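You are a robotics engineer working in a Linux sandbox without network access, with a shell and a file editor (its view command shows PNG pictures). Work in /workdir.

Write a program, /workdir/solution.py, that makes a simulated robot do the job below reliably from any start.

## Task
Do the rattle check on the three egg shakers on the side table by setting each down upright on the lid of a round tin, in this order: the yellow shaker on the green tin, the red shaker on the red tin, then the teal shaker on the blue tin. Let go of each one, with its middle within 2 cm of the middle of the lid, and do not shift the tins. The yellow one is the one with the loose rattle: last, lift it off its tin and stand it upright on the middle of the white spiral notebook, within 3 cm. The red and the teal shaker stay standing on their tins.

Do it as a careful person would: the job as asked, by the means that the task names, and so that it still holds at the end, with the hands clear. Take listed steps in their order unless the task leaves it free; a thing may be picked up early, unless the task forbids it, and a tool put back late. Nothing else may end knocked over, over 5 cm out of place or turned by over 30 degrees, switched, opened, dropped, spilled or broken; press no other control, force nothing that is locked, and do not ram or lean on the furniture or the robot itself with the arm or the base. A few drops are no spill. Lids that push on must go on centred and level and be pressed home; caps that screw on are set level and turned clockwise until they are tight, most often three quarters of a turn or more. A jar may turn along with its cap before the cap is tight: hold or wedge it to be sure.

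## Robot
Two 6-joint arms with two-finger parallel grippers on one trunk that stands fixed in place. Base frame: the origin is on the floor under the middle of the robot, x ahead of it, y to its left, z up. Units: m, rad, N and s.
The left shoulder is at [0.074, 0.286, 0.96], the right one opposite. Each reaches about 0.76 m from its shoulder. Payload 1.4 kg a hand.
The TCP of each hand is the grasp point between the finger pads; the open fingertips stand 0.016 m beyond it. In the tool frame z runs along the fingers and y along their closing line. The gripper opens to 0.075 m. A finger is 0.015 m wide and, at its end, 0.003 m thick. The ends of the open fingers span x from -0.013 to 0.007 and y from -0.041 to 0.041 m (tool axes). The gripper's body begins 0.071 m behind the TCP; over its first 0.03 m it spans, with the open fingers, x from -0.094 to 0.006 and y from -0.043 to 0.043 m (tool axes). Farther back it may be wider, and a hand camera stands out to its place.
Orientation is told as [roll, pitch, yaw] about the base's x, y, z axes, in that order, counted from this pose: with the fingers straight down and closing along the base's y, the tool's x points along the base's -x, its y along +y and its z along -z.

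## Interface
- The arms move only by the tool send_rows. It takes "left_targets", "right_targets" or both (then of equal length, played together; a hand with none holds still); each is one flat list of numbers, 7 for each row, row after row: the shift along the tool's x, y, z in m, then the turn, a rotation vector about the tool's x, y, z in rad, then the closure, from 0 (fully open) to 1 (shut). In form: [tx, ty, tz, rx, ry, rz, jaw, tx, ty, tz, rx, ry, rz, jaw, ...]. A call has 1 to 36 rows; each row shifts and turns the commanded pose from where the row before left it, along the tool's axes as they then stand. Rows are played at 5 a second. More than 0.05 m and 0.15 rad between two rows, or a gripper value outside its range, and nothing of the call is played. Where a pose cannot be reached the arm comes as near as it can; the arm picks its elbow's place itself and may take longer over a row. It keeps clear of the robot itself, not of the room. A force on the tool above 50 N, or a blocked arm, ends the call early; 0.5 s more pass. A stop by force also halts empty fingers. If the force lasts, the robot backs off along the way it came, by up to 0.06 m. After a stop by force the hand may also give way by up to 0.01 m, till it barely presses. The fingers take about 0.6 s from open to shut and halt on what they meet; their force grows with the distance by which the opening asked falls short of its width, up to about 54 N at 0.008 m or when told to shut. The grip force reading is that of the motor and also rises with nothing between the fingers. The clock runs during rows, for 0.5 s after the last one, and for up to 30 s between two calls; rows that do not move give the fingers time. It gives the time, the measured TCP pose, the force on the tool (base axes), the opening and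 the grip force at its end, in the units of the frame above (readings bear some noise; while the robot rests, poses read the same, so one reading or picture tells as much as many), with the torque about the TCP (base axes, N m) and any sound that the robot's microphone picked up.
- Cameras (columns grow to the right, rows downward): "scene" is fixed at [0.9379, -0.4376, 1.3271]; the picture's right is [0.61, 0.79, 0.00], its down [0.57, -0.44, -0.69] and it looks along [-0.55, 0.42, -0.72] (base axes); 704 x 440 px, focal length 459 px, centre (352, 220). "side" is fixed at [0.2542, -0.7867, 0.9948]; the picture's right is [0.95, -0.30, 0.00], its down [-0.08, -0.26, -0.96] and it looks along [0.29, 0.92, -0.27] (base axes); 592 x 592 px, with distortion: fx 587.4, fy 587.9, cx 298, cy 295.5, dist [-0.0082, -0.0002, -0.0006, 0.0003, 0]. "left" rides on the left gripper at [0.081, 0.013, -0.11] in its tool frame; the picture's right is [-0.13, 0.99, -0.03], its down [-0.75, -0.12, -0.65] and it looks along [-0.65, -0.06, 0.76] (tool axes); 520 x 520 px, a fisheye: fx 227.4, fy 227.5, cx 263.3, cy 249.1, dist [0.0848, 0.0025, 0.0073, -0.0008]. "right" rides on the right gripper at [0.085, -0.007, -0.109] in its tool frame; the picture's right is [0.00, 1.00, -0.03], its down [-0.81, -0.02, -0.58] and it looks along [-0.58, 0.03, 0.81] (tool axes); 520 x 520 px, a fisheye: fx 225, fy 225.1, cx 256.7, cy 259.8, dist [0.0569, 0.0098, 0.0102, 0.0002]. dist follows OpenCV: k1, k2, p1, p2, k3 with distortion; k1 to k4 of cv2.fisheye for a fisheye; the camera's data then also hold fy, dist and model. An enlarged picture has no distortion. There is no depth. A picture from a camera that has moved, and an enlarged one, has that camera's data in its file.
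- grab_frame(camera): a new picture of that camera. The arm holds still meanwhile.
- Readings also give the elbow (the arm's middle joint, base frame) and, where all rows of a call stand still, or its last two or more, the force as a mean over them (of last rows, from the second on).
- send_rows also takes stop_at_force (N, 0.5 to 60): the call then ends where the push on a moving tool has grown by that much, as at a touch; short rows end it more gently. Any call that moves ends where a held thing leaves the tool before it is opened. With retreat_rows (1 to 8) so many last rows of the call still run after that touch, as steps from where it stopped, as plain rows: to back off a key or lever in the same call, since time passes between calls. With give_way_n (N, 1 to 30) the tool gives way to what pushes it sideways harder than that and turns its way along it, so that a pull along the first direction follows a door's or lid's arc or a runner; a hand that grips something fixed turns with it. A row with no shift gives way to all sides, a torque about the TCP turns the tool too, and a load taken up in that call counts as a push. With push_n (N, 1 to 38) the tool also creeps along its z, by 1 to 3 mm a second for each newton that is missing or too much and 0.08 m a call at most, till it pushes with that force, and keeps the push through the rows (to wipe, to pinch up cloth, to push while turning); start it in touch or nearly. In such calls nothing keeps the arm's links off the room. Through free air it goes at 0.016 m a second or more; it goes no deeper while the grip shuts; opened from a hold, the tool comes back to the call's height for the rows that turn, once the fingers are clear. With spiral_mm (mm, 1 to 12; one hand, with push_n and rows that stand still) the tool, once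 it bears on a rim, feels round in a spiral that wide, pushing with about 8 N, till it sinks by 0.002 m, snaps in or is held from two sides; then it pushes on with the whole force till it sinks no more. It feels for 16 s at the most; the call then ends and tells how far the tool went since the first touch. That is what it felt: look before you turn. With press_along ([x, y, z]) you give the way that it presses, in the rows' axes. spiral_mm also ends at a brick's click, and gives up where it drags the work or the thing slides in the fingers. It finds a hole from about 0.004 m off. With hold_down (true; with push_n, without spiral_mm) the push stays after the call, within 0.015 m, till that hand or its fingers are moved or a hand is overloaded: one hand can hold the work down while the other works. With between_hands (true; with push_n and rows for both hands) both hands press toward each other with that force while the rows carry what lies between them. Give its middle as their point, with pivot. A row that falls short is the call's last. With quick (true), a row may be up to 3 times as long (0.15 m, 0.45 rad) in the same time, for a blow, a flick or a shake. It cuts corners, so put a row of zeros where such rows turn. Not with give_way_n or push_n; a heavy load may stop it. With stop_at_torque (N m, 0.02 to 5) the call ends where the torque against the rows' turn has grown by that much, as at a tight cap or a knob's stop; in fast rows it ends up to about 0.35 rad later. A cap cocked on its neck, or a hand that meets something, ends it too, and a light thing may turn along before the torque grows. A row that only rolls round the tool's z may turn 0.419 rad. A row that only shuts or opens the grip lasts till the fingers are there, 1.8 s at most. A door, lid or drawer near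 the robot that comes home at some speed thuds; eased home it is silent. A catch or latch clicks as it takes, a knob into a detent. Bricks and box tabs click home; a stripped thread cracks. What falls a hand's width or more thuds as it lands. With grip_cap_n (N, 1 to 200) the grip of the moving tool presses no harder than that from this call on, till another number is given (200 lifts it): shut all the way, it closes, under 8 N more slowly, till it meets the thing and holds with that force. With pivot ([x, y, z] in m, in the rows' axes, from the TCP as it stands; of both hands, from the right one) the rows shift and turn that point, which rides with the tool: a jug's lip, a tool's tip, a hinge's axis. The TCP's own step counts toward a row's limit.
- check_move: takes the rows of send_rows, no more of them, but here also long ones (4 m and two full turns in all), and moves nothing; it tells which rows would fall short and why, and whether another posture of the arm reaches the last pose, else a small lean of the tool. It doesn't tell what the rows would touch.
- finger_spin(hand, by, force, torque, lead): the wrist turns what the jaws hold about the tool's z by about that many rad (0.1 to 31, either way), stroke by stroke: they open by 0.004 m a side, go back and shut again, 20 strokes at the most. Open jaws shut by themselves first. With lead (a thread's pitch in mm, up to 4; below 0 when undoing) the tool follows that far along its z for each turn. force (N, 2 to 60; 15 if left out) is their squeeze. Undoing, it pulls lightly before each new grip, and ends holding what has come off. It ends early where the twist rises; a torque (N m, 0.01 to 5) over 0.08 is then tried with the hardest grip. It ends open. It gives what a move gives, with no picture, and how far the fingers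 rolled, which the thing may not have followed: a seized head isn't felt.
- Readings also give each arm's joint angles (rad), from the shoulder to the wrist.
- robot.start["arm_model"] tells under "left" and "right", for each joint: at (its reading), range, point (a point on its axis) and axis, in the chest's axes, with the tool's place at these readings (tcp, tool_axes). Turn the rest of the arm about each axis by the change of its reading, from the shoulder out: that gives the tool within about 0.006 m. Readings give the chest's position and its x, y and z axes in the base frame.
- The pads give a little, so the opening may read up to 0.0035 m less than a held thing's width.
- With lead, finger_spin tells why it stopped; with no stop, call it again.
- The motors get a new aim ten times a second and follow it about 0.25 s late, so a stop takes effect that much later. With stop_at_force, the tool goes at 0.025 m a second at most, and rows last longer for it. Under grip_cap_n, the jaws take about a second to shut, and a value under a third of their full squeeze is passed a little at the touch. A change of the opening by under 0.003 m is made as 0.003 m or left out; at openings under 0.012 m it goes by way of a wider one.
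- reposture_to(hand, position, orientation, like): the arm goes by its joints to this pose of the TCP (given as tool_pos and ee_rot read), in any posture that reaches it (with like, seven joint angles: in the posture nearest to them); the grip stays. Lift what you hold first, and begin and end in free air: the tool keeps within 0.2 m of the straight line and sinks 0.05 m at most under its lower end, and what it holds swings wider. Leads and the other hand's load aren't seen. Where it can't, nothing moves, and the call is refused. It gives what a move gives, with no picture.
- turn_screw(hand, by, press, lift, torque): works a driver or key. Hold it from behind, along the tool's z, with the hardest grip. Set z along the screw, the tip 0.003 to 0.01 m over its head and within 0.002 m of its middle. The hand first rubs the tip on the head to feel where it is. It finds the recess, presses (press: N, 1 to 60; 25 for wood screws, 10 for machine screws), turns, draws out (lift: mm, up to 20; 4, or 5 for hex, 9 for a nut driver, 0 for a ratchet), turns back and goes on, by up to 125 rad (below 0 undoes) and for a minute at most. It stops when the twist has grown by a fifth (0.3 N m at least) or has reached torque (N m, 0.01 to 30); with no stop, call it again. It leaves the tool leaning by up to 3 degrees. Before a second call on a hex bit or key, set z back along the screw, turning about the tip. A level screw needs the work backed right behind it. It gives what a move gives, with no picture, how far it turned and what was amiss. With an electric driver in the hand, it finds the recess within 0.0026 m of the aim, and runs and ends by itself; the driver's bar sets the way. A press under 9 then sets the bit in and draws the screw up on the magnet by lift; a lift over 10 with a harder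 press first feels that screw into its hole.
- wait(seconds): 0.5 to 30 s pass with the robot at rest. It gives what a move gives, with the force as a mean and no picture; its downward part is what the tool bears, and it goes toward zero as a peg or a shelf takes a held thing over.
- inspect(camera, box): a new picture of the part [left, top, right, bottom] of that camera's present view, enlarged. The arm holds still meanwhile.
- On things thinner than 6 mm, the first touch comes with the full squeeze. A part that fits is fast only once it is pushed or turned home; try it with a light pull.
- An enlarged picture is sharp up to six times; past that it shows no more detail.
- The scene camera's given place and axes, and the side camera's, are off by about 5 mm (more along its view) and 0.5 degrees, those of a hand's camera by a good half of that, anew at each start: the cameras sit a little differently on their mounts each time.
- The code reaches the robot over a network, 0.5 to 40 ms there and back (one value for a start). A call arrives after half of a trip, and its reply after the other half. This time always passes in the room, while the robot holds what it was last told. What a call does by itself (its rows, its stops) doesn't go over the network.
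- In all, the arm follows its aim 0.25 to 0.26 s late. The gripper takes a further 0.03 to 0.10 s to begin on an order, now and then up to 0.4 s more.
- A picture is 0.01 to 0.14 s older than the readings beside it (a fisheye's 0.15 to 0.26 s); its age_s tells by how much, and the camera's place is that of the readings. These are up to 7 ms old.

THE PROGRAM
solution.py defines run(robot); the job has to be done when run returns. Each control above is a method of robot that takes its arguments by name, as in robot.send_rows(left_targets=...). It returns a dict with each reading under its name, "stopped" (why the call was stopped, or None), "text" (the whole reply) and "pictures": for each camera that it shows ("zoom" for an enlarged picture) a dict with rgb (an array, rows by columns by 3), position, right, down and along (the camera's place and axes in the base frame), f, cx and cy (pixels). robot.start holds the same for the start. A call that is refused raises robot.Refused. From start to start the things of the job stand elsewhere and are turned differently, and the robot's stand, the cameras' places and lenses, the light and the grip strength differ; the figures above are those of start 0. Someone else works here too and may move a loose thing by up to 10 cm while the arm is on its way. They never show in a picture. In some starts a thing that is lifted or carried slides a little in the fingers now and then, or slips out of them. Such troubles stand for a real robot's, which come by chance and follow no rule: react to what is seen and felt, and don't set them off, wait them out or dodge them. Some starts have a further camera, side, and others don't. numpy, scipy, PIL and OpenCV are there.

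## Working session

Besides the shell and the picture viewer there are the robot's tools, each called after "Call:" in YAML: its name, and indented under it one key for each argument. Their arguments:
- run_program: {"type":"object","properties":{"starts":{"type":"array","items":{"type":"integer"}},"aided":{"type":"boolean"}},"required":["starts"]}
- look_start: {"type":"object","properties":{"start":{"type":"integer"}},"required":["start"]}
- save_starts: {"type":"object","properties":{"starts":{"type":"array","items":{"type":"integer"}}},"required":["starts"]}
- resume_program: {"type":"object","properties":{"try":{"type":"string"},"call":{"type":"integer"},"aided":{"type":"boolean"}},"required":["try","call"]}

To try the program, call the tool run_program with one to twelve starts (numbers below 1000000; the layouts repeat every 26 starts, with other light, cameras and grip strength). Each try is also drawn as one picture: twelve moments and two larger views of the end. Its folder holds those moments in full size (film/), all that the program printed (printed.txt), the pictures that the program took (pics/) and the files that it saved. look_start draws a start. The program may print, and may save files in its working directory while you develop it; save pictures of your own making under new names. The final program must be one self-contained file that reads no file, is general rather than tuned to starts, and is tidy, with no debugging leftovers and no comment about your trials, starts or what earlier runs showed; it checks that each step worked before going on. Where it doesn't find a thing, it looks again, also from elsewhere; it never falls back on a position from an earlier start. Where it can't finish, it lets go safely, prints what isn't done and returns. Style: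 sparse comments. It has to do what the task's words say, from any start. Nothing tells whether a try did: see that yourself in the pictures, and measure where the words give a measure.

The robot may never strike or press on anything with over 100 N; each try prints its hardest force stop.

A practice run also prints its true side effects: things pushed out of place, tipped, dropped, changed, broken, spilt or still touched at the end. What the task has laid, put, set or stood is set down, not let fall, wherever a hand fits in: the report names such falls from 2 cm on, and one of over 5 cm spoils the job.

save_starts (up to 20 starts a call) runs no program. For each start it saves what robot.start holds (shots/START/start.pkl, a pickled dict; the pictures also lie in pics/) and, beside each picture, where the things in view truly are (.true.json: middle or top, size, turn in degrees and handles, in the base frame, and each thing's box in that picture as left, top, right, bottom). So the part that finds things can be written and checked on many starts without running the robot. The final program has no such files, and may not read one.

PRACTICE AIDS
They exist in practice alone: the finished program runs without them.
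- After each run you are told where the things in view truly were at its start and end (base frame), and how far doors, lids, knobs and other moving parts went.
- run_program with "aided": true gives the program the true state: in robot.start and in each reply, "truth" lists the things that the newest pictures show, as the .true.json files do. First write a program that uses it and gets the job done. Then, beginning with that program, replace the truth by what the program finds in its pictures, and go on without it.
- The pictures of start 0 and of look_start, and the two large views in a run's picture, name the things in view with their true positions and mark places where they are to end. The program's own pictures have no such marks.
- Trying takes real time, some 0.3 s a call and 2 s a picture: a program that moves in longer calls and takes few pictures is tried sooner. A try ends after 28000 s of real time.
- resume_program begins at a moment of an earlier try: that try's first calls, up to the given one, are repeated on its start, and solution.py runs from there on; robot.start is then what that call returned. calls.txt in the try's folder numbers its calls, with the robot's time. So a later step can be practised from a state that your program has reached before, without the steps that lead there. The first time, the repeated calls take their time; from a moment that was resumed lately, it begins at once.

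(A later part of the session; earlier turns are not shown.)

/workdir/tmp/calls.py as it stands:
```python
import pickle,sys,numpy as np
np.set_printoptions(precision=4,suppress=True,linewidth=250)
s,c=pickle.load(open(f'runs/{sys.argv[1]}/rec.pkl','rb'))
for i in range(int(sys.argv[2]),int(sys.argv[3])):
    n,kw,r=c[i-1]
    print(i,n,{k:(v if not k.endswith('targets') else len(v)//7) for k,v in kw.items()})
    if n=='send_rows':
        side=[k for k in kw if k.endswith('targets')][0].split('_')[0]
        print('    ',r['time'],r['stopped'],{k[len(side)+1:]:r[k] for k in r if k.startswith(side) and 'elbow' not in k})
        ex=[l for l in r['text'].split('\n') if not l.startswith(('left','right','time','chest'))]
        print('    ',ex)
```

View /workdir/runs/019_start74/film.png

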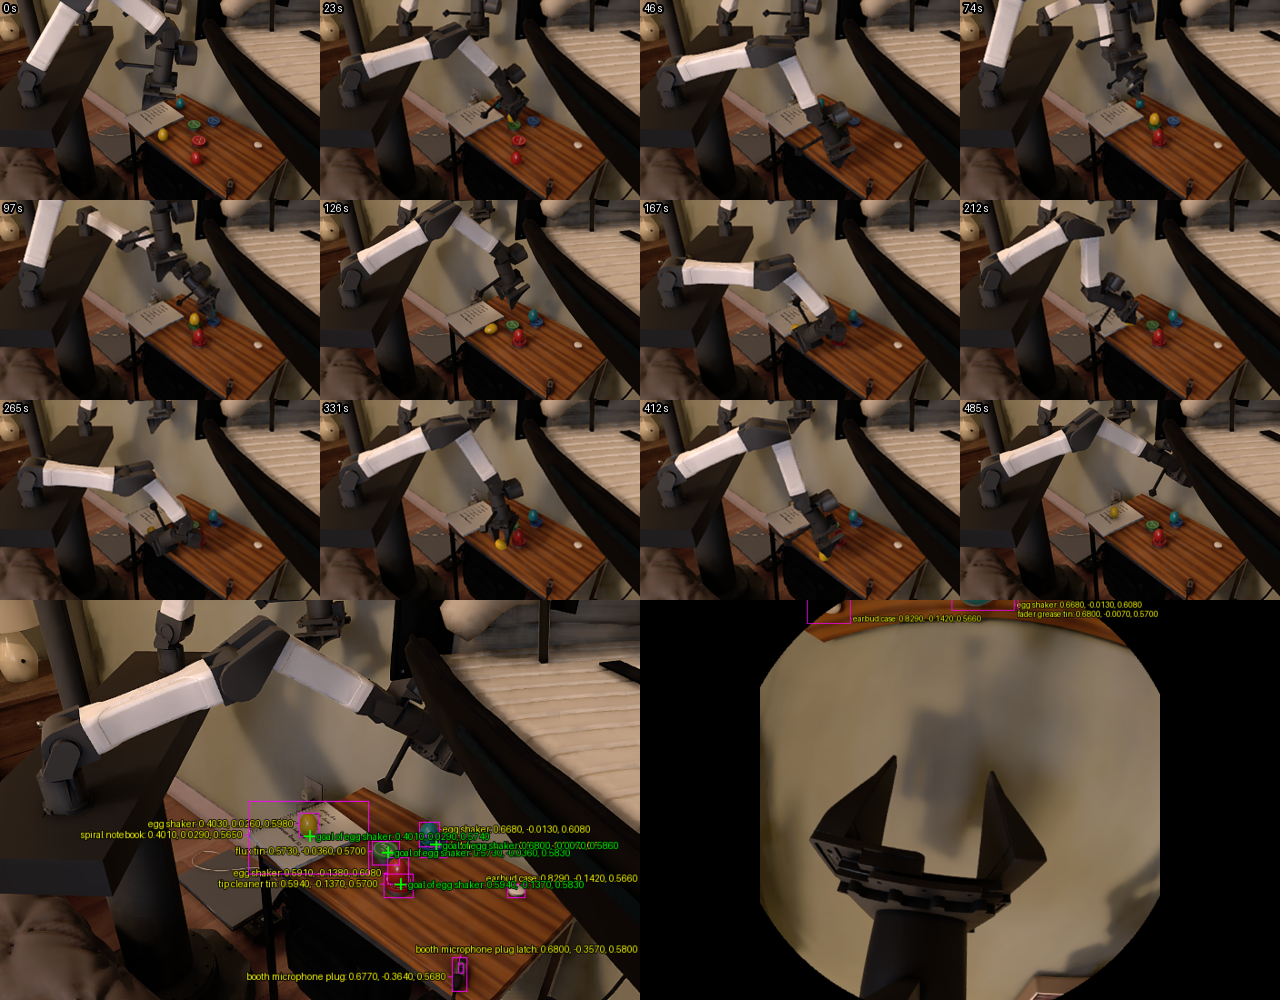

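```bash
cd /workdir && sed -n 88,117p runs/019_start74/notes.txt | cut -c1-260; python3 tmp/calls.py 019_start74 76 95 | grep -v '^     \[\]' | sed -e 's/"joints allow.*//' -e "s/'ft_torque[^]]*], //" | cut -c1-330; python3 tmp/jlag.py v 019_start74 | awk '$1>54 && $1<95'
```

```text
  [71 t86.4] look rs? z26 off [-20.  16. -15.] dh-5.3 sc 0.967 0.979 | egg [0.523, 0.12, 0.586] tilt 0 up -0.0 est-true [-21.4  10.   -4.8] esttilt 0
   route 2.1 [array([0.499, 0.131, 0.075]), array([0.589, 0.093, 0.075]), array([0.641, 0.009, 0.075]), array([0.641, 0.009, 0.065])]
   held 0.8 0.38 [-2.8 -0.1  1.2] 0.0416
  [73 t91.7] look rs?,rt?,ys?,bt? z63 off [-23.  19. -25.] dh-6.3 sc 0.971 0.981 | egg [0.652, 0.007, 0.623] tilt 2 up 37.0 est-true [-14.1   7.3  -5.8] esttilt 3
   lower lack [  9.2  -7.3 -15.2] deg [-0.3 -0.4 -0.1]
   held 0.8 0.37 [-2.9 -0.1  1.4] 0.0416
  [75 t93.3] look rs?,ys,gt?,bt? z58 off [-25.  20. -28.] dh-6.9 sc 0.972 0.981 | egg [0.655, 0.004, 0.618] tilt 2 up 32.0 est-true [-12.3   5.7  -6.3] esttilt 3
   lower lack [  6.3  -4.  -10.3] deg [-0.3 -0.3  0.1]
   held 0.79 0.38 [-2.9 -0.   1.3] 0.0416
  [77 t94.5] look rs?,ys,gt?,bt? z62 off [-25.  20. -23.] dh-7.2 sc 0.972 0.981 | egg [0.656, 0.003, 0.622] tilt 2 up 36.0 est-true [-11.4   3.9  -7.3] esttilt 3
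   lower lack [  5.5  -1.9 -13.7] deg [-0.3 -0.3  0.1]
   held 0.79 0.38 [-3.  -0.1  1.4] 0.0416
  [79 t95.8] look rs?,ys,gt?,bt? z64 off [-23.  19. -16.] dh-7.2 sc 0.972 0.980 | egg [0.656, 0.003, 0.623] tilt 2 up 37.0 est-true [-11.    3.8  -6.2] esttilt 3
   lower lack [  5.2  -2.  -15.7] deg [-0.1 -0.1 -0.1]
   sink gap 5.0 sunk -1.0 extra 0.0 [ 0.6627 -0.0086  0.6218] [ 9.  -3.8 15.8]
   sink gap 6.0 sunk -4.8 extra 5.6 [ 0.6655 -0.0092  0.6266] [13.7 -6.3 25.2]
   sink gap 10.8 sunk 0.7 extra 16.5 [ 0.6653 -0.0094  0.6259] [0. 0. 0.]
   sink gap 10.1 sunk 0.5 extra 19.7 [ 0.6698 -0.011   0.6254] [0. 0. 0.]
   sink gap 9.6 sunk 2.1 extra 23.2 [ 0.6701 -0.0106  0.6233] [0. 0. 0.]
   sink gap 7.5 sunk 4.5 extra 24.5 [ 0.6683 -0.0094  0.6188] [0. 0. 0.]
   misfit left blue tin 37 False False
   held 0.71 0.28 [-3.1 -0.1  1.5] 0.0414
  [88 t105.9] look ys?,gt? z47 off [-20.  16. -19.] dh-6.0 sc 0.970 0.978 | egg [0.664, 0.0, 0.608] tilt 0 up 22.0 est-true [-13.    5.7  -6.5] esttilt 8
   down [ 0.3 -2.3  1.5] offset [-3.6  1.8  0. ]
   tips 10.2
   !! cut short stopped in row 1 (left hand): the force on the tool passed its limit at 202 N (the readings are from after the stop); the commanded pose is now the measured one ['t 202 N (the readings are from after the stop); the commanded pose is now the mea
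  [91 t108.2] look ts?,rs z24 off [-19.  19. -19.] dh-5.8 sc 0.970 0.978 | egg [0.664, 0.0, 0.608] tilt 0 up 22.0
   misfit left green tin 78 False False
  [93 t111.8] look ts?,rs?,rt z140 off [-17.  18. -19.] dh-5.9 sc 0.970 0.979 | egg [0.664, 0.0, 0.608] tilt 0 up 22.0
DONE ('teal shaker', 'blue tin')
76 send_rows {'left_targets': 2}
     94.5 None {'tool_pos': [0.6668, -0.0119, 0.6361], 'ee_rot': [-0.05, -0.935, -0.344], 'wrist_force': [-1.3, 0.5, 1.0], 'gripper_width': 0.0416, 'gripper_force': 16.3, 'joint angles': [0.485, 1.843, 0.0, 0.269, 0.096, 1.634, 0.084], 
77 grab_frame {'camera': 'left'}
78 send_rows {'left_targets': 2}
     95.8 None {'tool_pos': [0.6645, -0.0113, 0.6313], 'ee_rot': [-0.052, -0.927, -0.34], 'wrist_force': [0.8, 0.7, 0.1], 'gripper_width': 0.0416, 'gripper_force': 16.7, 'joint angles': [0.485, 1.868, 0.0, 0.234, 0.113, 1.635, 0.087], 
79 grab_frame {'camera': 'left'}
80 send_rows {'left_targets': 3}
     97.3 None {'tool_pos': [0.6617, -0.009, 0.6208], 'ee_rot': [-0.053, -0.925, -0.339], 'wrist_force': [0.2, 0.6, 0.6], 'gripper_width': 0.0416, 'gripper_force': 16.5, 'joint angles': [0.485, 1.89, 0.0, 0.23, 0.096, 1.634, 0.087], 
81 send_rows {'left_targets': 3}
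     98.4 None {'tool_pos': [0.6627, -0.0086, 0.6218], 'ee_rot': [-0.051, -0.93, -0.342], 'wrist_force': [-1.9, 1.6, 3.4], 'gripper_width': 0.0416, 'gripper_force': 17.3, 'joint angles': [0.483, 1.866, 0.0, 0.278, 0.066, 1.634, 0.084], 
82 send_rows {'left_targets': 2}
     99.4 None {'tool_pos': [0.6655, -0.0092, 0.6266], 'ee_rot': [-0.049, -0.937, -0.344], 'wrist_force': [0.8, 0.0, 2.6], 'gripper_width': 0.0416, 'gripper_force': 16.8, 'joint angles': [0.482, 1.859, 0.0, 0.279, 0.066, 1.632, 0.082], 
83 send_rows {'left_targets': 2}
     100.3 None {'tool_pos': [0.6653, -0.0094, 0.6259], 'ee_rot': [-0.047, -0.939, -0.346], 'wrist_force': [1.1, -0.9, 3.3], 'gripper_width': 0.0416, 'gripper_force': 16.5, 'joint angles': [0.483, 1.866, 0.0, 0.269, 0.07, 1.634, 0.08], 
84 send_rows {'left_targets': 5}
     101.8 None {'tool_pos': [0.6698, -0.011, 0.6254], 'ee_rot': [-0.052, -0.984, -0.337], 'wrist_force': [0.6, -0.3, 8.4], 'gripper_width': 0.0416, 'gripper_force': 17.3, 'joint angles': [0.483, 1.869, 0.0, 0.295, -0.005, 1.639, 0.08], 
85 send_rows {'left_targets': 5}
     103.4 None {'tool_pos': [0.6701, -0.0106, 0.6233], 'ee_rot': [-0.054, -0.998, -0.337], 'wrist_force': [3.3, -1.1, 8.8], 'gripper_width': 0.0416, 'gripper_force': 17.2, 'joint angles': [0.482, 1.841, 0.0, 0.372, -0.07, 1.639, 0.079], 
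86 send_rows {'left_targets': 5}
     105.0 None {'tool_pos': [0.6683, -0.0094, 0.6188], 'ee_rot': [-0.06, -1.019, -0.332], 'wrist_force': [5.0, -3.7, 11.9], 'gripper_width': 0.0414, 'gripper_force': 16.4, 'joint angles': [0.483, 1.812, 0.0, 0.473, -0.162, 1.641, 0.079], 
87 send_rows {'left_targets': 2}
     105.9 None {'tool_pos': [0.6683, -0.0094, 0.6188], 'ee_rot': [-0.06, -1.019, -0.332], 'wrist_force': [5.5, -2.4, 10.9], 'mean force': [4.67, -2.54, 11.66], 'gripper_width': 0.0414, 'gripper_force': 16.5, 'joint angles': [0.483, 1.812, 0.0, 0.473, -0.162, 1.641, 0.079], 
88 grab_frame {'camera': 'left'}
89 send_rows {'left_targets': 2}
     107.3 None {'tool_pos': [0.6684, -0.0094, 0.6188], 'ee_rot': [-0.06, -1.019, -0.332], 'wrist_force': [0.7, -0.8, 12.6], 'gripper_width': 0.0414, 'gripper_force': 16.3, 'joint angles': [0.483, 1.812, 0.0, 0.473, -0.162, 1.641, 0.079], 
90 send_rows {'left_targets': 4, 'grip_cap_n': 18}
     108.2 stopped in row 1 (left hand): the force on the tool passed its limit at 202 N (the readings are from after the stop); the commanded pose is now the measured one {'tool_pos': [0.6556, -0.0016, 0.5957], 'ee_rot': [-0.049, -0.958, -0.334], 'wrist_force': [-8.1, 3.8, 5.8], 'mean force': [-2.58, 2.18, 16.48], 'gripper_widt
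     ['stops so far: 1, the hardest at 202 N', 'stopped in row 1 (left hand): the force on the tool passed its limit at 202 N (the readings are from after the stop); the commanded pose is now the measured one']
91 grab_frame {'camera': 'left'}
92 send_rows {'left_targets': 13}
     111.8 None {'tool_pos': [0.6526, 0.0001, 0.7124], 'ee_rot': [-0.042, -0.932, -0.335], 'wrist_force': [4.9, -2.6, -3.4], 'gripper_width': 0.0745, 'gripper_force': 0.0, 'joint angles': [0.482, 1.361, 0.0, 0.963, -0.113, 1.648, 0.087], 
     ['stops so far: 1, the hardest at 202 N']
93 grab_frame {'camera': 'left'}
94 send_rows {'left_targets': 21}
     117.2 None {'tool_pos': [0.3949, 0.2173, 0.9239], 'ee_rot': [-0.033, -0.195, -0.204], 'wrist_force': [-1.8, -0.3, 0.1], 'mean force': [-1.14, 0.04, -0.86], 'gripper_width': 0.0745, 'gripper_force': 0.1, 'joint angles': [0.225, 0.281, 0.0, 1.712, 0.953, 1.541, 0.021], 
     ['stops so far: 1, the hardest at 202 N']
56 r 16   dz 193 move [-30. -21. 106.] lag [  8. -24.  12.] read-aim [-4.  1. -3.]
57 l 16   dz -204 move [ 111.  -34. -161.] lag [ 14.  -3. -17.] read-aim [-1. -1.  3.]
59 l 5   dz -30 move [112. -55. -61.] lag [ 14.  -7. -12.] read-aim [-1. -2.  3.]
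61 l 5   dz -30 move [113. -72. -42.] lag [ 15.  -7. -12.] read-aim [-1. -2.  3.]
63 l 4   dz -16 move [ 60. -39. -22.] lag [14. -2. -6.] read-aim [ 2. -4.  5.]
65 l 3   dz -10 move [ 34. -17. -18.] lag [ 15.  -8. -14.] read-aim [-1. -1.  3.]
67 l 2   dz 1 move [ -1. -10.  10.] lag [15. -8. -3.] read-aim [ 1. -3.  5.]
69 l 2   dz 5 move [-15.   7.   3.] lag [ 1. -2.  2.] read-aim [-0. -1.  1.]
70 l 4 G dz 0 move [0. 0. 0.] lag [ 1. -2.  2.] read-aim [-0. -1.  0.]
72 l 21   dz 43 move [ 144. -277.  126.] lag [ 16. -23.   7.] read-aim [1. 3. 3.]
74 l 3   dz -3 move [  90. -182.   92.] lag [ 16. -23.  10.] read-aim [2. 2. 3.]
76 l 2   dz 2 move [  81. -179.   98.] lag [ 41. -84.  41.] read-aim [-1.  3. -0.]
78 l 2   dz -2 move [-10.  28. -18.] lag [ 21. -51.  19.] read-aim [-3.  2. -3.]
80 l 3   dz -13 move [ 17.  19. -36.] lag [ 16. -30.   1.] read-aim [-2.  2. -1.]
81 l 3   dz -16 move [ 3. 30. 11.] lag [24. -9. 21.] read-aim [ 9. -4. 16.]
82 l 2   dz -5 move [ 5.  5. -3.] lag [29. 12. 10.] read-aim [14. -6. 25.]
83 l 2   dz -6 move [ 24. -35.  27.] lag [ 52. -27.  43.] read-aim [16. -9. 31.]
84 l 5   dz -33 move [44.  3. 27.] lag [ 81. -28. 134.] read-aim [ 41. -21.  63.]
85 l 5   dz -34 move [  7.  89. -13.] lag [ 90.  37. 157.] read-aim [ 68. -34.  95.]
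86 l 5   dz -32 move [  2. 102. -19.] lag [110.  63. 218.] read-aim [ 96. -48. 122.]
87 l 2   dz 0 move [0. 0. 0.] lag [110.  63. 218.] read-aim [ 96. -48. 122.]
89 l 2   dz -0 move [ 3. -6.  4.] lag [112.  59. 221.] read-aim [ 96. -48. 122.]
90 l 4 G dz 0 move [0. 0. 0.] lag [ 86.  59. 184.] read-aim [ 83. -41.  99.]
92 l 13   dz 135 move [-111.   74.   37.] lag [-39.  35. -35.] read-aim [ -4.   3. -18.]
94 l 21   dz 192 move [-14.  -3.  63.] lag [-30.  47. -45.] read-aim [ 1. -4.  2.]
```

```bash
cd /workdir && wc -l src/*.py && cat src/a_kin.py && cat src/d_hand.py
```

```text
  103 src/a_kin.py
  460 src/b_vision.py
  292 src/c_world.py
  157 src/d_hand.py
  254 src/e_plan.py
  341 src/f_job.py
 1607 total
from collections import namedtuple
from contextlib import suppress
from copy import copy
from itertools import product

import cv2
import numpy as np
from scipy.linalg import block_diag
from scipy.spatial import ConvexHull, cKDTree
from scipy.spatial.transform import Rotation

UP = np.array([0.0, 0.0, 1.0])
FINGERS_DOWN = np.diag([-1.0, 1.0, -1.0])


def unit(v):
    return v / np.linalg.norm(v, axis=-1, keepdims=True)


def distance(a, b):
    """Distance seen from above."""
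    return np.linalg.norm(a[..., :2] - b[..., :2], axis=-1)


def turn(rotvec):
    return Rotation.from_rotvec(rotvec).as_matrix()


def rotvec(matrix):
    return Rotation.from_matrix(matrix).as_rotvec()


def turned(axes, vectors):
    return (axes @ vectors[..., None])[..., 0]


def twisted(pose, twist):
    return pose[0] + twist[..., :3], turn(twist[..., 3:]) @ pose[1]


def attitude(heading, tilt, roll=0.0):
    """Tool axes with the fingers leaning by tilt from straight down toward heading."""
    angles = np.stack(np.broadcast_arrays(heading, -np.asarray(tilt), roll), -1)
    return Rotation.from_euler("ZYZ", angles).as_matrix() @ FINGERS_DOWN


def tool_pose(reading, side):
    axes = Rotation.from_euler("xyz", reading[side + "_ee_rot"]).as_matrix() @ FINGERS_DOWN
    return np.array(reading[side + "_tool_pos"], float), axes


class Kinematics:
    """Closed-form, elbow-up postures of one arm, for many tool poses at once."""

    def __init__(self, start, side):
        model = start["arm_model"][side]
        chest = np.array(start["chest position"])
        point, axis = np.array(model["point"]) + chest, np.array(model["axis"])
        tcp, axes = np.array(model["tcp"]) + chest, np.array(model["tool_axes"])
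        wrist = point[6] + axis[6] * ((point[5] - point[6]) @ axis[6])
        self.wrist = axes.T @ (wrist - tcp)
        self.base = np.r_[point[0, :2], point[1, 2]]
        self.offset = np.linalg.norm(point[1] - self.base)
        self.upper = np.linalg.norm(point[3] - point[1])
        self.fore = np.linalg.norm(point[4] - point[3])
        self.neck = np.linalg.norm(wrist - point[4])
        used = [0, 1, 3, 4, 5, 6]
        self.limits = np.array(model["range"])[used]
        outward = np.cross(axes[:, 2], axis[4])
        self.sign = np.sign([axis[0, 2], 1, 1, 1, axis[5] @ outward, axis[6] @ axes[:, 2]])
        self.zero = np.zeros(6)
        self.zero = np.array(model["at"])[used] - self.solve(tcp[None], axes[None])["joints"][0]

    def solve(self, tcp, axes):
        wrist = tcp + axes @ self.wrist
        out = unit((wrist - self.base) * [1, 1, 0])
        across = np.cross(UP, out)
        fingers = axes[:, :, 2]
        sideways = np.sum(fingers * across, 1)
        neck = unit(fingers - sideways[:, None] * across)
        knuckle = wrist - self.neck * neck
        shoulder = self.base + self.offset * out
        ahead, above = np.sum((knuckle - shoulder) * out, 1), (knuckle - shoulder)[:, 2]
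        span = np.hypot(ahead, above)
        a, b = self.upper, self.fore
        bend = np.arccos(np.clip((span**2 - a * a - b * b) / (2 * a * b), -1, 1))
        rise = np.arctan2(above, ahead) + np.arctan2(b * np.sin(bend), a + b * np.cos(bend))
        dip = np.arctan2(-neck[:, 2], np.sum(neck * out, 1))
        outward = np.cross(neck, across)
        roll = np.arctan2(np.sum(outward * axes[:, :, 1], 1), -np.sum(outward * axes[:, :, 0], 1))
        joints = self.zero + self.sign * np.stack(
            [np.arctan2(out[:, 1], out[:, 0]), -rise, bend, rise - bend + dip,
             np.arcsin(np.clip(sideways, -1, 1)), roll], 1)
        elbow = shoulder + a * (np.cos(rise)[:, None] * out + np.sin(rise)[:, None] * UP)
        spins = np.stack([0 * out + UP, across, across, across, outward, fingers], 1)
        pivots = np.stack([0 * out + self.base, shoulder, elbow, knuckle, wrist, wrist], 1)
        return {
            "joints": joints,
            "spare_reach": a + b - span,
            "spare_angle": np.minimum(joints - self.limits[:, 0], self.limits[:, 1] - joints).min(1),
            "jacobian": np.concatenate([np.cross(spins, tcp[:, None] - pivots), spins], 2),
            "elbow": elbow, "knuckle": knuckle, "wrist": wrist, "outward": outward,
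        }


OPENING = 0.075
GRIP_FORCE = 18
SHOULDER_LAG = 0.015
TIP_ROOM = 0.002
SOFTNESS = np.array([1, 1, 1, 2, 2, 2])
FINGER_BALLS = np.array([[0.003, 0.038, 0.012, 0.004], [-0.009, 0.038, 0.012, 0.004], [0.002, 0.041, -0.008, 0.005],
                         [-0.02, 0.041, -0.008, 0.005], [-0.002, 0.048, -0.035, 0.008], [-0.035, 0.046, -0.035, 0.008],
                         [-0.004, 0.058, -0.062, 0.01], [-0.05, 0.052, -0.058, 0.012]])
BODY_BALLS = np.array([[-0.008, y, -0.082, 0.015] for y in (-0.03, 0, 0.03)]
                      + [[-0.091, y, -0.056, 0.005] for y in (-0.042, 0.042)]
                      + [[-0.078, y, -0.087, 0.018] for y in (-0.028, 0.028)] + [[-0.044, 0, -0.12, 0.032]])


def between(start, goal, shares):
    shares = np.asarray(shares)[:, None]
    return start[0] + shares * (goal[0] - start[0]), start[1] @ turn(shares * rotvec(start[1].T @ goal[1]))


def fingertip_level(tcp, axes):
    corners = np.array([[x, y, 0.016] for x in (-0.008, 0.007) for y in (-EGG_RADIUS, EGG_RADIUS)])
    return tcp[..., 2] + (axes[..., 2, :] @ corners.T).min(-1)


class Hand:
    """One arm: its motion, its camera and its shape."""

    def __init__(self, robot, world, side):
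        self.robot, self.world, self.side = robot, world, side
        self.kinematics = Kinematics(robot.start, side)
        self.read = self.aim = tool_pose(robot.start, side)
        self.width, self.closure = robot.start[side + "_gripper_width"], 0.0
        picture = robot.start["pictures"].get(side) or self.picture()
        view, (tcp, axes) = View(picture), self.read
        self.given = axes.T @ (view.position - tcp), axes.T @ view.axes
        if self.width < OPENING - 0.002:
            self.grip(0.0)
            picture = self.picture()
        self.mount = seat_camera(View(picture), *self.given), self.given[1]
        self.first_view = self.view(picture)
        cube = self.given[0] - 0.014 * self.given[1][:, 2]
        corners = cube + 0.011 * (2 * np.mgrid[:2, :2, :2].reshape(3, -1).T - 1) @ self.given[1].T
        stick = np.linspace(cube, BODY_BALLS[-1, :3], 6)[1:4]
        self.shape = np.r_[FINGER_BALLS, FINGER_BALLS * [1, -1, 1, 1], BODY_BALLS, [np.append(cube, 0.013)],
                           np.c_[corners, [0.002] * 8], np.c_[stick, [0.008] * 3]]
        self.radii = np.r_[self.shape[:, 3], 0.035, 0.038, 0.045, 0.04, 0.04, 0.055, 0.045]

    def jacobian(self, tcp, axes):
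        return self.kinematics.solve(tcp.reshape(-1, 3), axes.reshape(-1, 3, 3))["jacobian"].reshape(*tcp.shape[:-1], 6, 6)

    @property
    def pose(self):
        return self.world.correct(self.side, self.read, self.jacobian(*self.read), self.world.state)

    def reading(self, pose):
        """What the arm reads when the tool truly is at pose."""
        return self.world.correct(self.side, pose, self.jacobian(*pose), -self.world.state)

    def picture(self):
        return self.robot.grab_frame(camera=self.side)["pictures"][self.side]

    def view(self, picture=None):
        view = View(picture or self.picture(), self.side)
        axes = view.axes @ self.given[1].T
        view.tool, view.mount = (view.position - axes @ self.given[0], axes), self.mount
        self.read, view.jacobian = view.tool, self.jacobian(*view.tool)
        return view

    def posture(self, tcp, axes):
        return self.kinematics.solve(*self.reading((tcp, axes)))

    def balls(self, tcp, axes):
        """Middles of the balls that cover the hand and the arm, for each pose."""
        arm = self.posture(tcp, axes)
        knuckle, elbow = arm["knuckle"], arm["elbow"]
        wrist = tcp + axes @ self.kinematics.wrist
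        links = [wrist, wrist + 0.068 * arm["outward"], knuckle, (2 * knuckle + elbow) / 3, (knuckle + 2 * elbow) / 3,
                 elbow, (elbow + self.kinematics.base) / 2]
        return np.concatenate([tcp[:, None] + self.shape[:, :3] @ axes.transpose(0, 2, 1), np.stack(links, 1)], 1)

    def balls_now(self):
        return self.balls(self.pose[0][None], self.pose[1][None])[0]

    def send(self, rows, **options):
        """Plays the rows; tells whether the arm came through."""
        for first in range(0, len(rows), 36):
            flat = [float(value) for row in rows[first:first + 36] for value in row]
            reply = self.robot.send_rows(**{self.side + "_targets": flat}, **options)
            self.read, self.width = tool_pose(reply, self.side), reply[self.side + "_gripper_width"]
            if reply["stopped"] or "as far as" in reply["text"]: note("   !! cut short", reply["stopped"], [l[-90:] for l in reply["text"].split("\n") if "row" in l], self.read[0] - self.aim[0])  #dbg
            if reply["stopped"]:
                self.aim = self.read
                return False
        return True

    def still(self, count):
        return [[0] * 6 + [self.closure]] * count

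    def follow(self, aims, speed):
        """Moves through poses that are given as the arm reads them, easing into and out of each leg."""
        rows = []
        for aim in aims:
            way, angle = np.linalg.norm(aim[0] - self.aim[0]), np.linalg.norm(rotvec(self.aim[1].T @ aim[1]))
            count = max(int(np.ceil(5 * max(way / speed, angle / 0.45))), 1)
            for tcp, axes in zip(*between(self.aim, aim, (1 - np.cos(np.linspace(0, np.pi, count + 1)[1:])) / 2)):
                rows.append([*(tcp - self.aim[0]) @ self.aim[1], *rotvec(self.aim[1].T @ axes), self.closure])
                self.aim = tcp, axes
        if self.send(rows + self.still(1)) and np.linalg.norm(self.read[0] - self.aim[0]) < 0.03:
            return True
        self.aim = self.read
        return False

    def travel(self, poses, speed):
        """Moves through true poses. A rising shoulder is led by its friction, or the hand would dip first."""
        reads = [self.read] + [self.reading(pose) for pose in poses]
        shoulder = self.kinematics.solve(*map(np.array, zip(*reads)))["joints"][:, 1]
        legs = zip(reads, reads[1:], np.clip(np.diff(shoulder), -SHOULDER_LAG, 0))
        return self.follow([twisted(end, lead * self.jacobian(*end)[1]) for *ends, lead in legs for end in ends], speed)

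    def nudge(self, shift, axes=None, speed=0.04):
        """Shifts the aim, and turns it by what the tool lacks of axes. This works off the joints' slack."""
        lack = np.zeros(3) if axes is None else 0.7 * rotvec(axes @ self.pose[1].T)
        tcp, axes = self.aim[0] + shift, turn(lack) @ self.aim[1]
        arm = self.kinematics.solve(tcp[None], axes[None])
        out = unit((arm["knuckle"][0] - self.kinematics.base) * [1, 1, 0])
        return self.follow([(tcp + 1.2 * min(arm["spare_reach"][0] - 0.0005, 0) * out, axes)], speed)

    def press(self, lead):
        """Leads the joints as they would yield to a push from below, the shoulder by lead: so a touch drags nothing."""
        top, jacobian = self.read[0][2], self.jacobian(*self.read)
        give = SOFTNESS * jacobian[:, 2]
        self.follow([twisted(self.read, lead / give[1] * give @ jacobian)], 0.06)
        return top - self.read[0][2]

    def touch_down(self, gap):
        """Sinks by about gap, till what is held bears on something, and eases off. Tells whether it bears."""
        extra = 0.0
        while gap > -0.012 and extra < np.clip(0.005 + 4 * gap, 0.005, 0.03):
            sunk = self.press(SHOULDER_LAG + extra)
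            note("   sink gap %.1f sunk %.1f" % (gap * 1000, sunk * 1000), "extra %.1f" % (extra * 1000), self.read[0], ((self.read[0] - self.aim[0]) * 1000).round(1))  #dbg
            gap, extra = gap - sunk, extra + 1.4 * (0.003 - sunk)
        self.press(0)
        return gap > -0.012

    def free_fingertips(self, level):
        """Rises till the fingers can open without dragging what lies under them."""
        for step in range(6):
            if fingertip_level(*self.pose) > level + TIP_ROOM:
                break
            note("   !! free tips", fingertip_level(*self.pose) - level)  #dbg
            self.press(-SHOULDER_LAG - 0.002 * step)

    def grip(self, closure):
        self.press(0)
        self.closure = closure
        self.send(self.still(4), grip_cap_n=GRIP_FORCE)
```

```bash
cd /workdir && cat src/f_job.py
```

```text
STEPS = [("yellow shaker", "green tin"), ("red shaker", "red tin"), ("teal shaker", "blue tin"), ("yellow shaker", BOOK)]


class Setback(Exception):
    """A step went otherwise than planned."""


class Job:
    def __init__(self, robot):
        self.robot, self.world = robot, World()
        self.hands = [Hand(robot, self.world, side) for side in SIDES]
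        pictures = robot.start["pictures"]
        self.fixed = [View(pictures[name], name) for name in FIXED_CAMERAS if name in pictures]
        self.planner = Planner(self.world, self.hands)
        self.hand = self.grip = None
        self.open_steps = list(STEPS)

    def fixed_view(self, whole, names):
        """A new picture from a fixed camera, enlarged round the named things if there are any."""
        if names:
            eye, axes = self.world.camera(whole)
            around = np.concatenate([self.world.place(name) + ring_points([(0.12, 0)], UP, 8) for name in names])
            pixels = np.clip(whole.pixels((around - eye) @ axes), 0, whole.size)
            if np.ptp(pixels, axis=0).min() > 30:
                box = [int(value) for value in (*pixels.min(0), *pixels.max(0))]
                return View(self.robot.inspect(camera=whole.source, box=box)["pictures"]["zoom"], whole.source)
        return View(self.robot.grab_frame(camera=whole.source)["pictures"][whole.source], whole.source)

    def take_in(self, views, doubted=()):
        self.world.observe(views, doubted)
        for view in views:
            self.world.observe_book(view)
        report(self, "all")  #dbg

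    def look_round(self, names, doubted=()):
        views = [self.fixed_view(whole, names) for whole in self.fixed]
        views += [hand.view() for hand in self.hands if self.hand in (hand, None)]
        self.take_in(views, doubted)
        return views

    def look(self):
        view = self.hand.view()
        self.world.observe([view])
        if self.world.held:
            self.check_grip(view)
        report(self, "look")  #dbg

    def map_table(self, views):
        for view in views:
            if any(sight.view is view for sight in self.world.seen.values()) or (view is views[0] and self.world.seen):
                self.world.observe_wood(view)
        self.planner.bound_room()

    def survey(self):
        world, views = self.world, self.fixed + [hand.first_view for hand in self.hands]
        self.take_in(views)
        for attempt in range(8):
            self.map_table(views)
            missing = set(EGGS + TINS + [BOOK]) - world.known
            if not missing:
                return
            places = [world.place(name) for name in sorted(world.known)]
            if places:
                middle = np.mean(places, 0)
                self.peer_at(middle if attempt < 2 else (middle + 2 * places[attempt % len(places)]) / 3, attempt, 0.2)
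            else:
                eye, axes = world.camera(self.fixed[0])
                self.peer_at(eye + axes[:, 2] * (world.table - eye[2]) / axes[2, 2], attempt, 0.3)
            views = self.look_round([], missing if attempt else ())
        raise Setback("not found: " + ", ".join(sorted(missing)))

    def peer_at(self, spot, attempt, height):
        """Brings a hand's camera over spot, from another side at each attempt."""
        options = []
        for hand in self.hands:
            out = unit((spot - hand.kinematics.base) * [1, 1, 0])
            shift = (0, 0.08, -0.08)[attempt % 3] * np.cross(UP, out)
            back, tilt = np.mgrid[0:0.25:0.04, 0.1:0.8:0.15].reshape(2, -1)
            tcp = np.append(spot[:2], self.world.table + height) + shift - np.outer(back, out)
            axes = attitude(np.arctan2(out[1], out[0]), tilt)
            cost = self.planner.costs(hand, tcp, axes) + 10 * np.abs(back - 0.04) + (tilt - 0.4) ** 2
            cost += (hand is self.hand) * (2 if attempt % 3 == 2 else -1)
            best = np.argmin(cost)
            options.append((cost[best], hand, (tcp[best], axes[best])))
        cost, hand, pose = min(options, key=lambda option: option[0])
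        if cost < HOPELESS:
            with suppress(Setback):
                self.use(hand, [pose])
                self.go(pose)

    def use(self, hand, poses):
        idle = self.hands[1 - self.hands.index(hand)]
        parking = self.planner.parking(idle, hand, poses)
        if parking is not None:
            note("  park", idle.side, parking[0])  #dbg
            self.hand = idle
            self.go(parking)
        self.hand = hand

    def go(self, pose, speed=0.14):
        way = self.planner.route(self.hand, pose, [self.world.held], self.grip)
        if way is None:
            raise Setback("there is no free way for the arm")
        self.confirm(self.hand.travel(way, speed))

    def nudge(self, shift, axes=None):
        self.confirm(self.hand.nudge(shift, axes))

    def confirm(self, came_through):
        if self.world.held and not self.holds():
            raise Setback(f"the {self.world.held} has left the fingers")
        if not came_through:
            self.planner.bumps += 1
            raise Setback("the arm was stopped")

    def find(self, egg):
        """Looks for a shaker till it is seen, and finds whether it stands or how it lies."""
        world = self.world
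        for attempt in range(7):
            views = self.look_round(world.known if attempt % 2 == 0 else [], [egg])
            report(self, "found", egg)  #dbg
            if egg in world.seen:
                self.map_table(views[:1])
                return
            if attempt:
                world.lost.add(egg)
            self.peer_at(world.place(egg), attempt, 0.16)
        raise Setback(f"the {egg} is not to be seen")

    def take(self, egg, move):
        """Comes down over the shaker by sight, in short steps, and grips it."""
        world, hand, axes = self.world, self.hand, move.pick[1]
        planned, bearable = world.place(egg), self.planner.costs(hand, move.pick[0][None], axes[None], [egg])[0] + 12
        self.go((move.pick[0] + APPROACH * UP, axes))
        fine_steps = 0
        for _ in range(24):
            self.look()
            axis = move.pick[1] @ move.grip.axis
            if egg not in world.seen or distance(world.place(egg), planned) > 0.02 or axis @ world.axis[egg] < 0.98:
                raise Setback(f"the {egg} is no longer as it was")
            axes = turn(np.cross(axis, world.axis[egg])) @ move.pick[1]
            goal = world.place(egg) - axes @ move.grip.middle
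            if np.inf > self.planner.costs(hand, goal[None], axes[None], [egg])[0] > bearable:
                raise Setback(f"there is no room to take the {egg} so")
            lack = goal - hand.pose[0]
            height, aside = -lack[2], np.linalg.norm(lack[:2])
            note("   take lack", (lack @ axes * 1000).round(1), "deg", np.degrees(rotvec(axes @ hand.pose[1].T)).round(1))  #dbg
            if np.all(np.abs(lack @ axes) < np.array([0.003, 0.002, 0.0035]) * (1 + 0.1 * min(fine_steps, 6))):
                break
            fine_steps += height < 0.005
            if aside > 0.009 and height > 0.005:
                lack[2] = min(0, 0.06 - height)
            elif height > 0.014:
                lack[2] = -min(0.03, height - 0.009)
            self.nudge(lack * (1 if height > 0.005 else 0.7), axes if height > 0.014 else None)
        else:
            raise Setback(f"the hand does not settle on the {egg}")
        tcp, axes = hand.pose
        self.grip = Grip((world.place(egg) - tcp) @ axes * [1, 0, 1], world.axis[egg] @ axes)
        world.held = egg
        hand.grip(1.0)
        self.look()

    def holds(self):
        return self.world.held and self.hand.width > 1.4 * EGG_RADIUS * self.world.egg_scale

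    def check_grip(self, view):
        """Measures how the held shaker sits in the fingers."""
        egg, scale, (eye, axes) = self.world.held, self.world.egg_scale, self.hand.mount
        if not self.holds():
            raise Setback(f"the {egg} is not in the hand")
        across = unit(np.cross(self.grip.middle - eye, [0, 1, 0]))
        for slide in (0, 0.012, -0.012, 0.024, -0.024):
            outline = Outline(view, egg, (self.grip.middle + slide * across - eye) @ axes / scale, self.grip.axis @ axes)
            middle = eye + axes @ outline.place * scale
            note("   held", round(outline.support, 2), round(outline.match, 2), (middle * 1000).round(1), self.hand.width)  #dbg
            if outline.likely and abs(middle[1]) < 0.008:
                swivels = turn(np.outer(np.radians([0, *range(-45, 46, 5)]), [0, 1, 0])) @ self.grip.axis
                fits = outline.axis_fits(swivels[:None if outline.support < 0.65 else 1] @ axes)
                self.grip = Grip(middle, swivels[np.argmax(fits) if max(fits) > fits[0] + 0.15 else 0])
                return

    def underside(self, goal):
        """The held shaker's lowest level, under the point over which its middle will come to rest."""
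        tcp, axes = self.hand.pose
        middle, axis, scale = tcp + axes @ self.grip.middle, axes @ self.grip.axis, self.world.egg_scale
        foot = middle - axis * scale * EGG_HEIGHT / 2 * (goal.axis[2] > 0.9)
        return np.append(foot[:2], middle[2] - scale * egg_rise(axis))

    def carry(self, egg, goal):
        """Brings the held shaker over its place, following the place if that is moved."""
        for _ in range(5):
            spot, grips = self.planner.spot(goal), Grip(self.grip.middle[None], self.grip.axis[None])
            stand = self.planner.place(self.hand, grips, egg, goal, np.zeros(1))
            if stand is None:
                raise Setback(f"the {goal.support} is out of reach with this grip")
            self.go((stand.pose[0] + UP * self.planner.hover(self.hand, stand.pose, egg), stand.pose[1]), 0.09)
            self.look()
            if goal.spot is None and goal.support not in self.world.seen:
                self.look_round([goal.support, *TINS])
            if distance(self.planner.spot(goal), spot) < 0.012:
                return stand
        raise Setback(f"the {goal.support} keeps moving")

    def lower(self, goal, stand):
        """Lowers the shaker by sight, then by feel. Tells whether it bears on the surface where it should."""
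        hand, planned = self.hand, self.planner.spot(goal)
        for step in range(12):
            if distance(self.planner.spot(goal), planned) > 0.012:
                return False
            lack = self.planner.spot(goal) + stand.offset - self.underside(goal)
            gap, aside = -lack[2], np.linalg.norm(lack[:2])
            note("   lower lack", (lack * 1000).round(1), "deg", np.degrees(rotvec(stand.pose[1] @ hand.pose[1].T)).round(1))  #dbg
            if gap < 0.018 and aside < 0.004 + 0.0007 * step:
                break
            self.nudge(np.append(0.7 * lack[:2], max(0.012 - gap, -0.03)), stand.pose[1] if gap > 0.018 else None)
            self.look()
        else:
            raise Setback(f"the hand does not settle over the {goal.support}")
        for _ in range(3):
            if lack[2] < -0.005:
                self.nudge(np.append(0.7 * lack[:2], lack[2] + 0.003))
                lack = self.planner.spot(goal) + stand.offset - self.underside(goal)
        bears = hand.touch_down(-lack[2])
        self.look()
        lack = self.planner.spot(goal) - self.underside(goal)
        note("   down", (lack * 1000).round(1), "offset", (stand.offset * 1000).round(1))  #dbg
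        return bears and abs(lack[2]) < 0.006 and np.linalg.norm(lack[:2]) < 0.017

    def let_go(self, support):
        tcp, axes = self.hand.pose
        self.world.put(self.world.held, tcp + axes @ self.grip.middle, axes @ self.grip.axis, support)
        self.grip = None
        self.hand.grip(0.0)

    def withdraw(self, height=0.15):
        tcp, axes = self.hand.pose
        rise = self.world.table + height - tcp[2]
        if rise > 0.02:
            self.hand.travel([(tcp + rise * UP, axes)], 0.06)

    def set_down(self, egg, goal):
        if not any(self.lower(goal, self.carry(egg, goal)) for _ in range(3)):
            raise Setback(f"the {egg} does not come to rest on the {goal.support}")
        note("   tips", round((fingertip_level(*self.hand.pose) - self.world.level(goal.support)) * 1000, 1))  #dbg
        self.hand.free_fingertips(self.world.level(goal.support))
        self.let_go(goal.support)
        self.look()
        self.withdraw()

    def transfer(self, egg, move):
        """Makes one move. Tells whether the shaker is surely upright where it was let go."""
        stood = self.world.upright(egg)
        self.use(move.hand, [move.pick, move.place])
        try:
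            self.take(egg, move)
        except Setback:
            self.planner.failed_picks.append(move.pick)
            raise
        self.set_down(egg, move.goal)
        self.look()
        return stood and egg in self.world.seen and distance(self.world.place(egg), self.planner.spot(move.goal)) < 0.017

    def recover(self):
        """Leaves the hand empty, open and above the things."""
        egg = self.world.held
        if self.holds():
            self.look()
            axis = self.hand.pose[1] @ self.grip.axis
            axis = UP if axis[2] > 0.7 else directions(LYING, np.degrees(np.arctan2(axis[1], axis[0])))[0]
            origin = Goal(self.world.rests_on[egg], self.world.place(egg)[:2], self.world.axis[egg])
            for goal in [origin] + [Goal(TABLE, spot, axis) for spot in self.planner.free_spots(egg)]:
                with suppress(Setback):
                    if self.holds():
                        self.set_down(egg, goal)
        if self.holds():
            self.hand.touch_down(self.hand.pose[0][2] - self.world.table - EGG_RADIUS)
        if self.world.held:
            self.let_go(TABLE)
        if self.hand:
            self.withdraw()

    def stands(self, egg, support):
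        world = self.world
        off = distance(world.place(egg), world.place(support))
        return world.upright(egg) and world.rests_on[egg] == support and off < (0.022 if support == BOOK else 0.017)

    def accomplish(self, egg, support):
        self.planner.bumps = 0
        trouble = f"the {egg} does not stay on the {support}"
        sure = self.world.upright(egg) and not self.stands(egg, support)
        for _ in range(14):
            if not sure:
                self.find(egg)
            if self.stands(egg, support):
                return
            move = self.planner.plan(egg, Goal(support, None, UP))
            if move is None:
                raise Setback(f"there is no safe way to bring the {egg} to the {support}")
            note("PLAN", egg, move.goal.support, move.goal.spot, move.goal.axis.round(1), move.hand.side, "tilt %.0f" % (np.degrees(np.arccos(-move.pick[1][2, 2]))), "place tilt %.0f" % np.degrees(np.arccos(-move.place[1][2, 2])), (move.grip.middle * 1000).round(1))  #dbg
            try:
                sure = self.transfer(egg, move)
            except Setback as setback:
                sure, trouble = False, str(setback)
                note("SETBACK", setback)  #dbg
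                self.recover()
        raise Setback(trouble)

    def work(self):
        self.survey()
        for _ in range(3):
            while self.open_steps:
                self.accomplish(*self.open_steps[0])
                note("DONE", self.open_steps[0])  #dbg
                del self.open_steps[0]
            self.withdraw(0.22)
            self.look_round(self.world.known)
            doubtful = [step for step in STEPS[1:] if step[0] not in self.world.seen or not self.stands(*step)]
            for egg, _ in doubtful:
                self.find(egg)
            self.open_steps = [step for step in doubtful if not self.stands(*step)]
            if not self.open_steps:
                return
        raise Setback("the shakers do not stay in their places")


def run(robot):
    robot = Recorder(robot)  #dbg
    job = Job(robot)
    try:
        job.work()
    except (Setback, robot.Refused) as trouble:
        with suppress(robot.Refused):
            job.recover()
        print("Stopped:", trouble)
        for egg, support in job.open_steps:
            print(f"Not done: the {egg} on the {support}")
    finally:  #dbg
        robot.close()  #dbg
```

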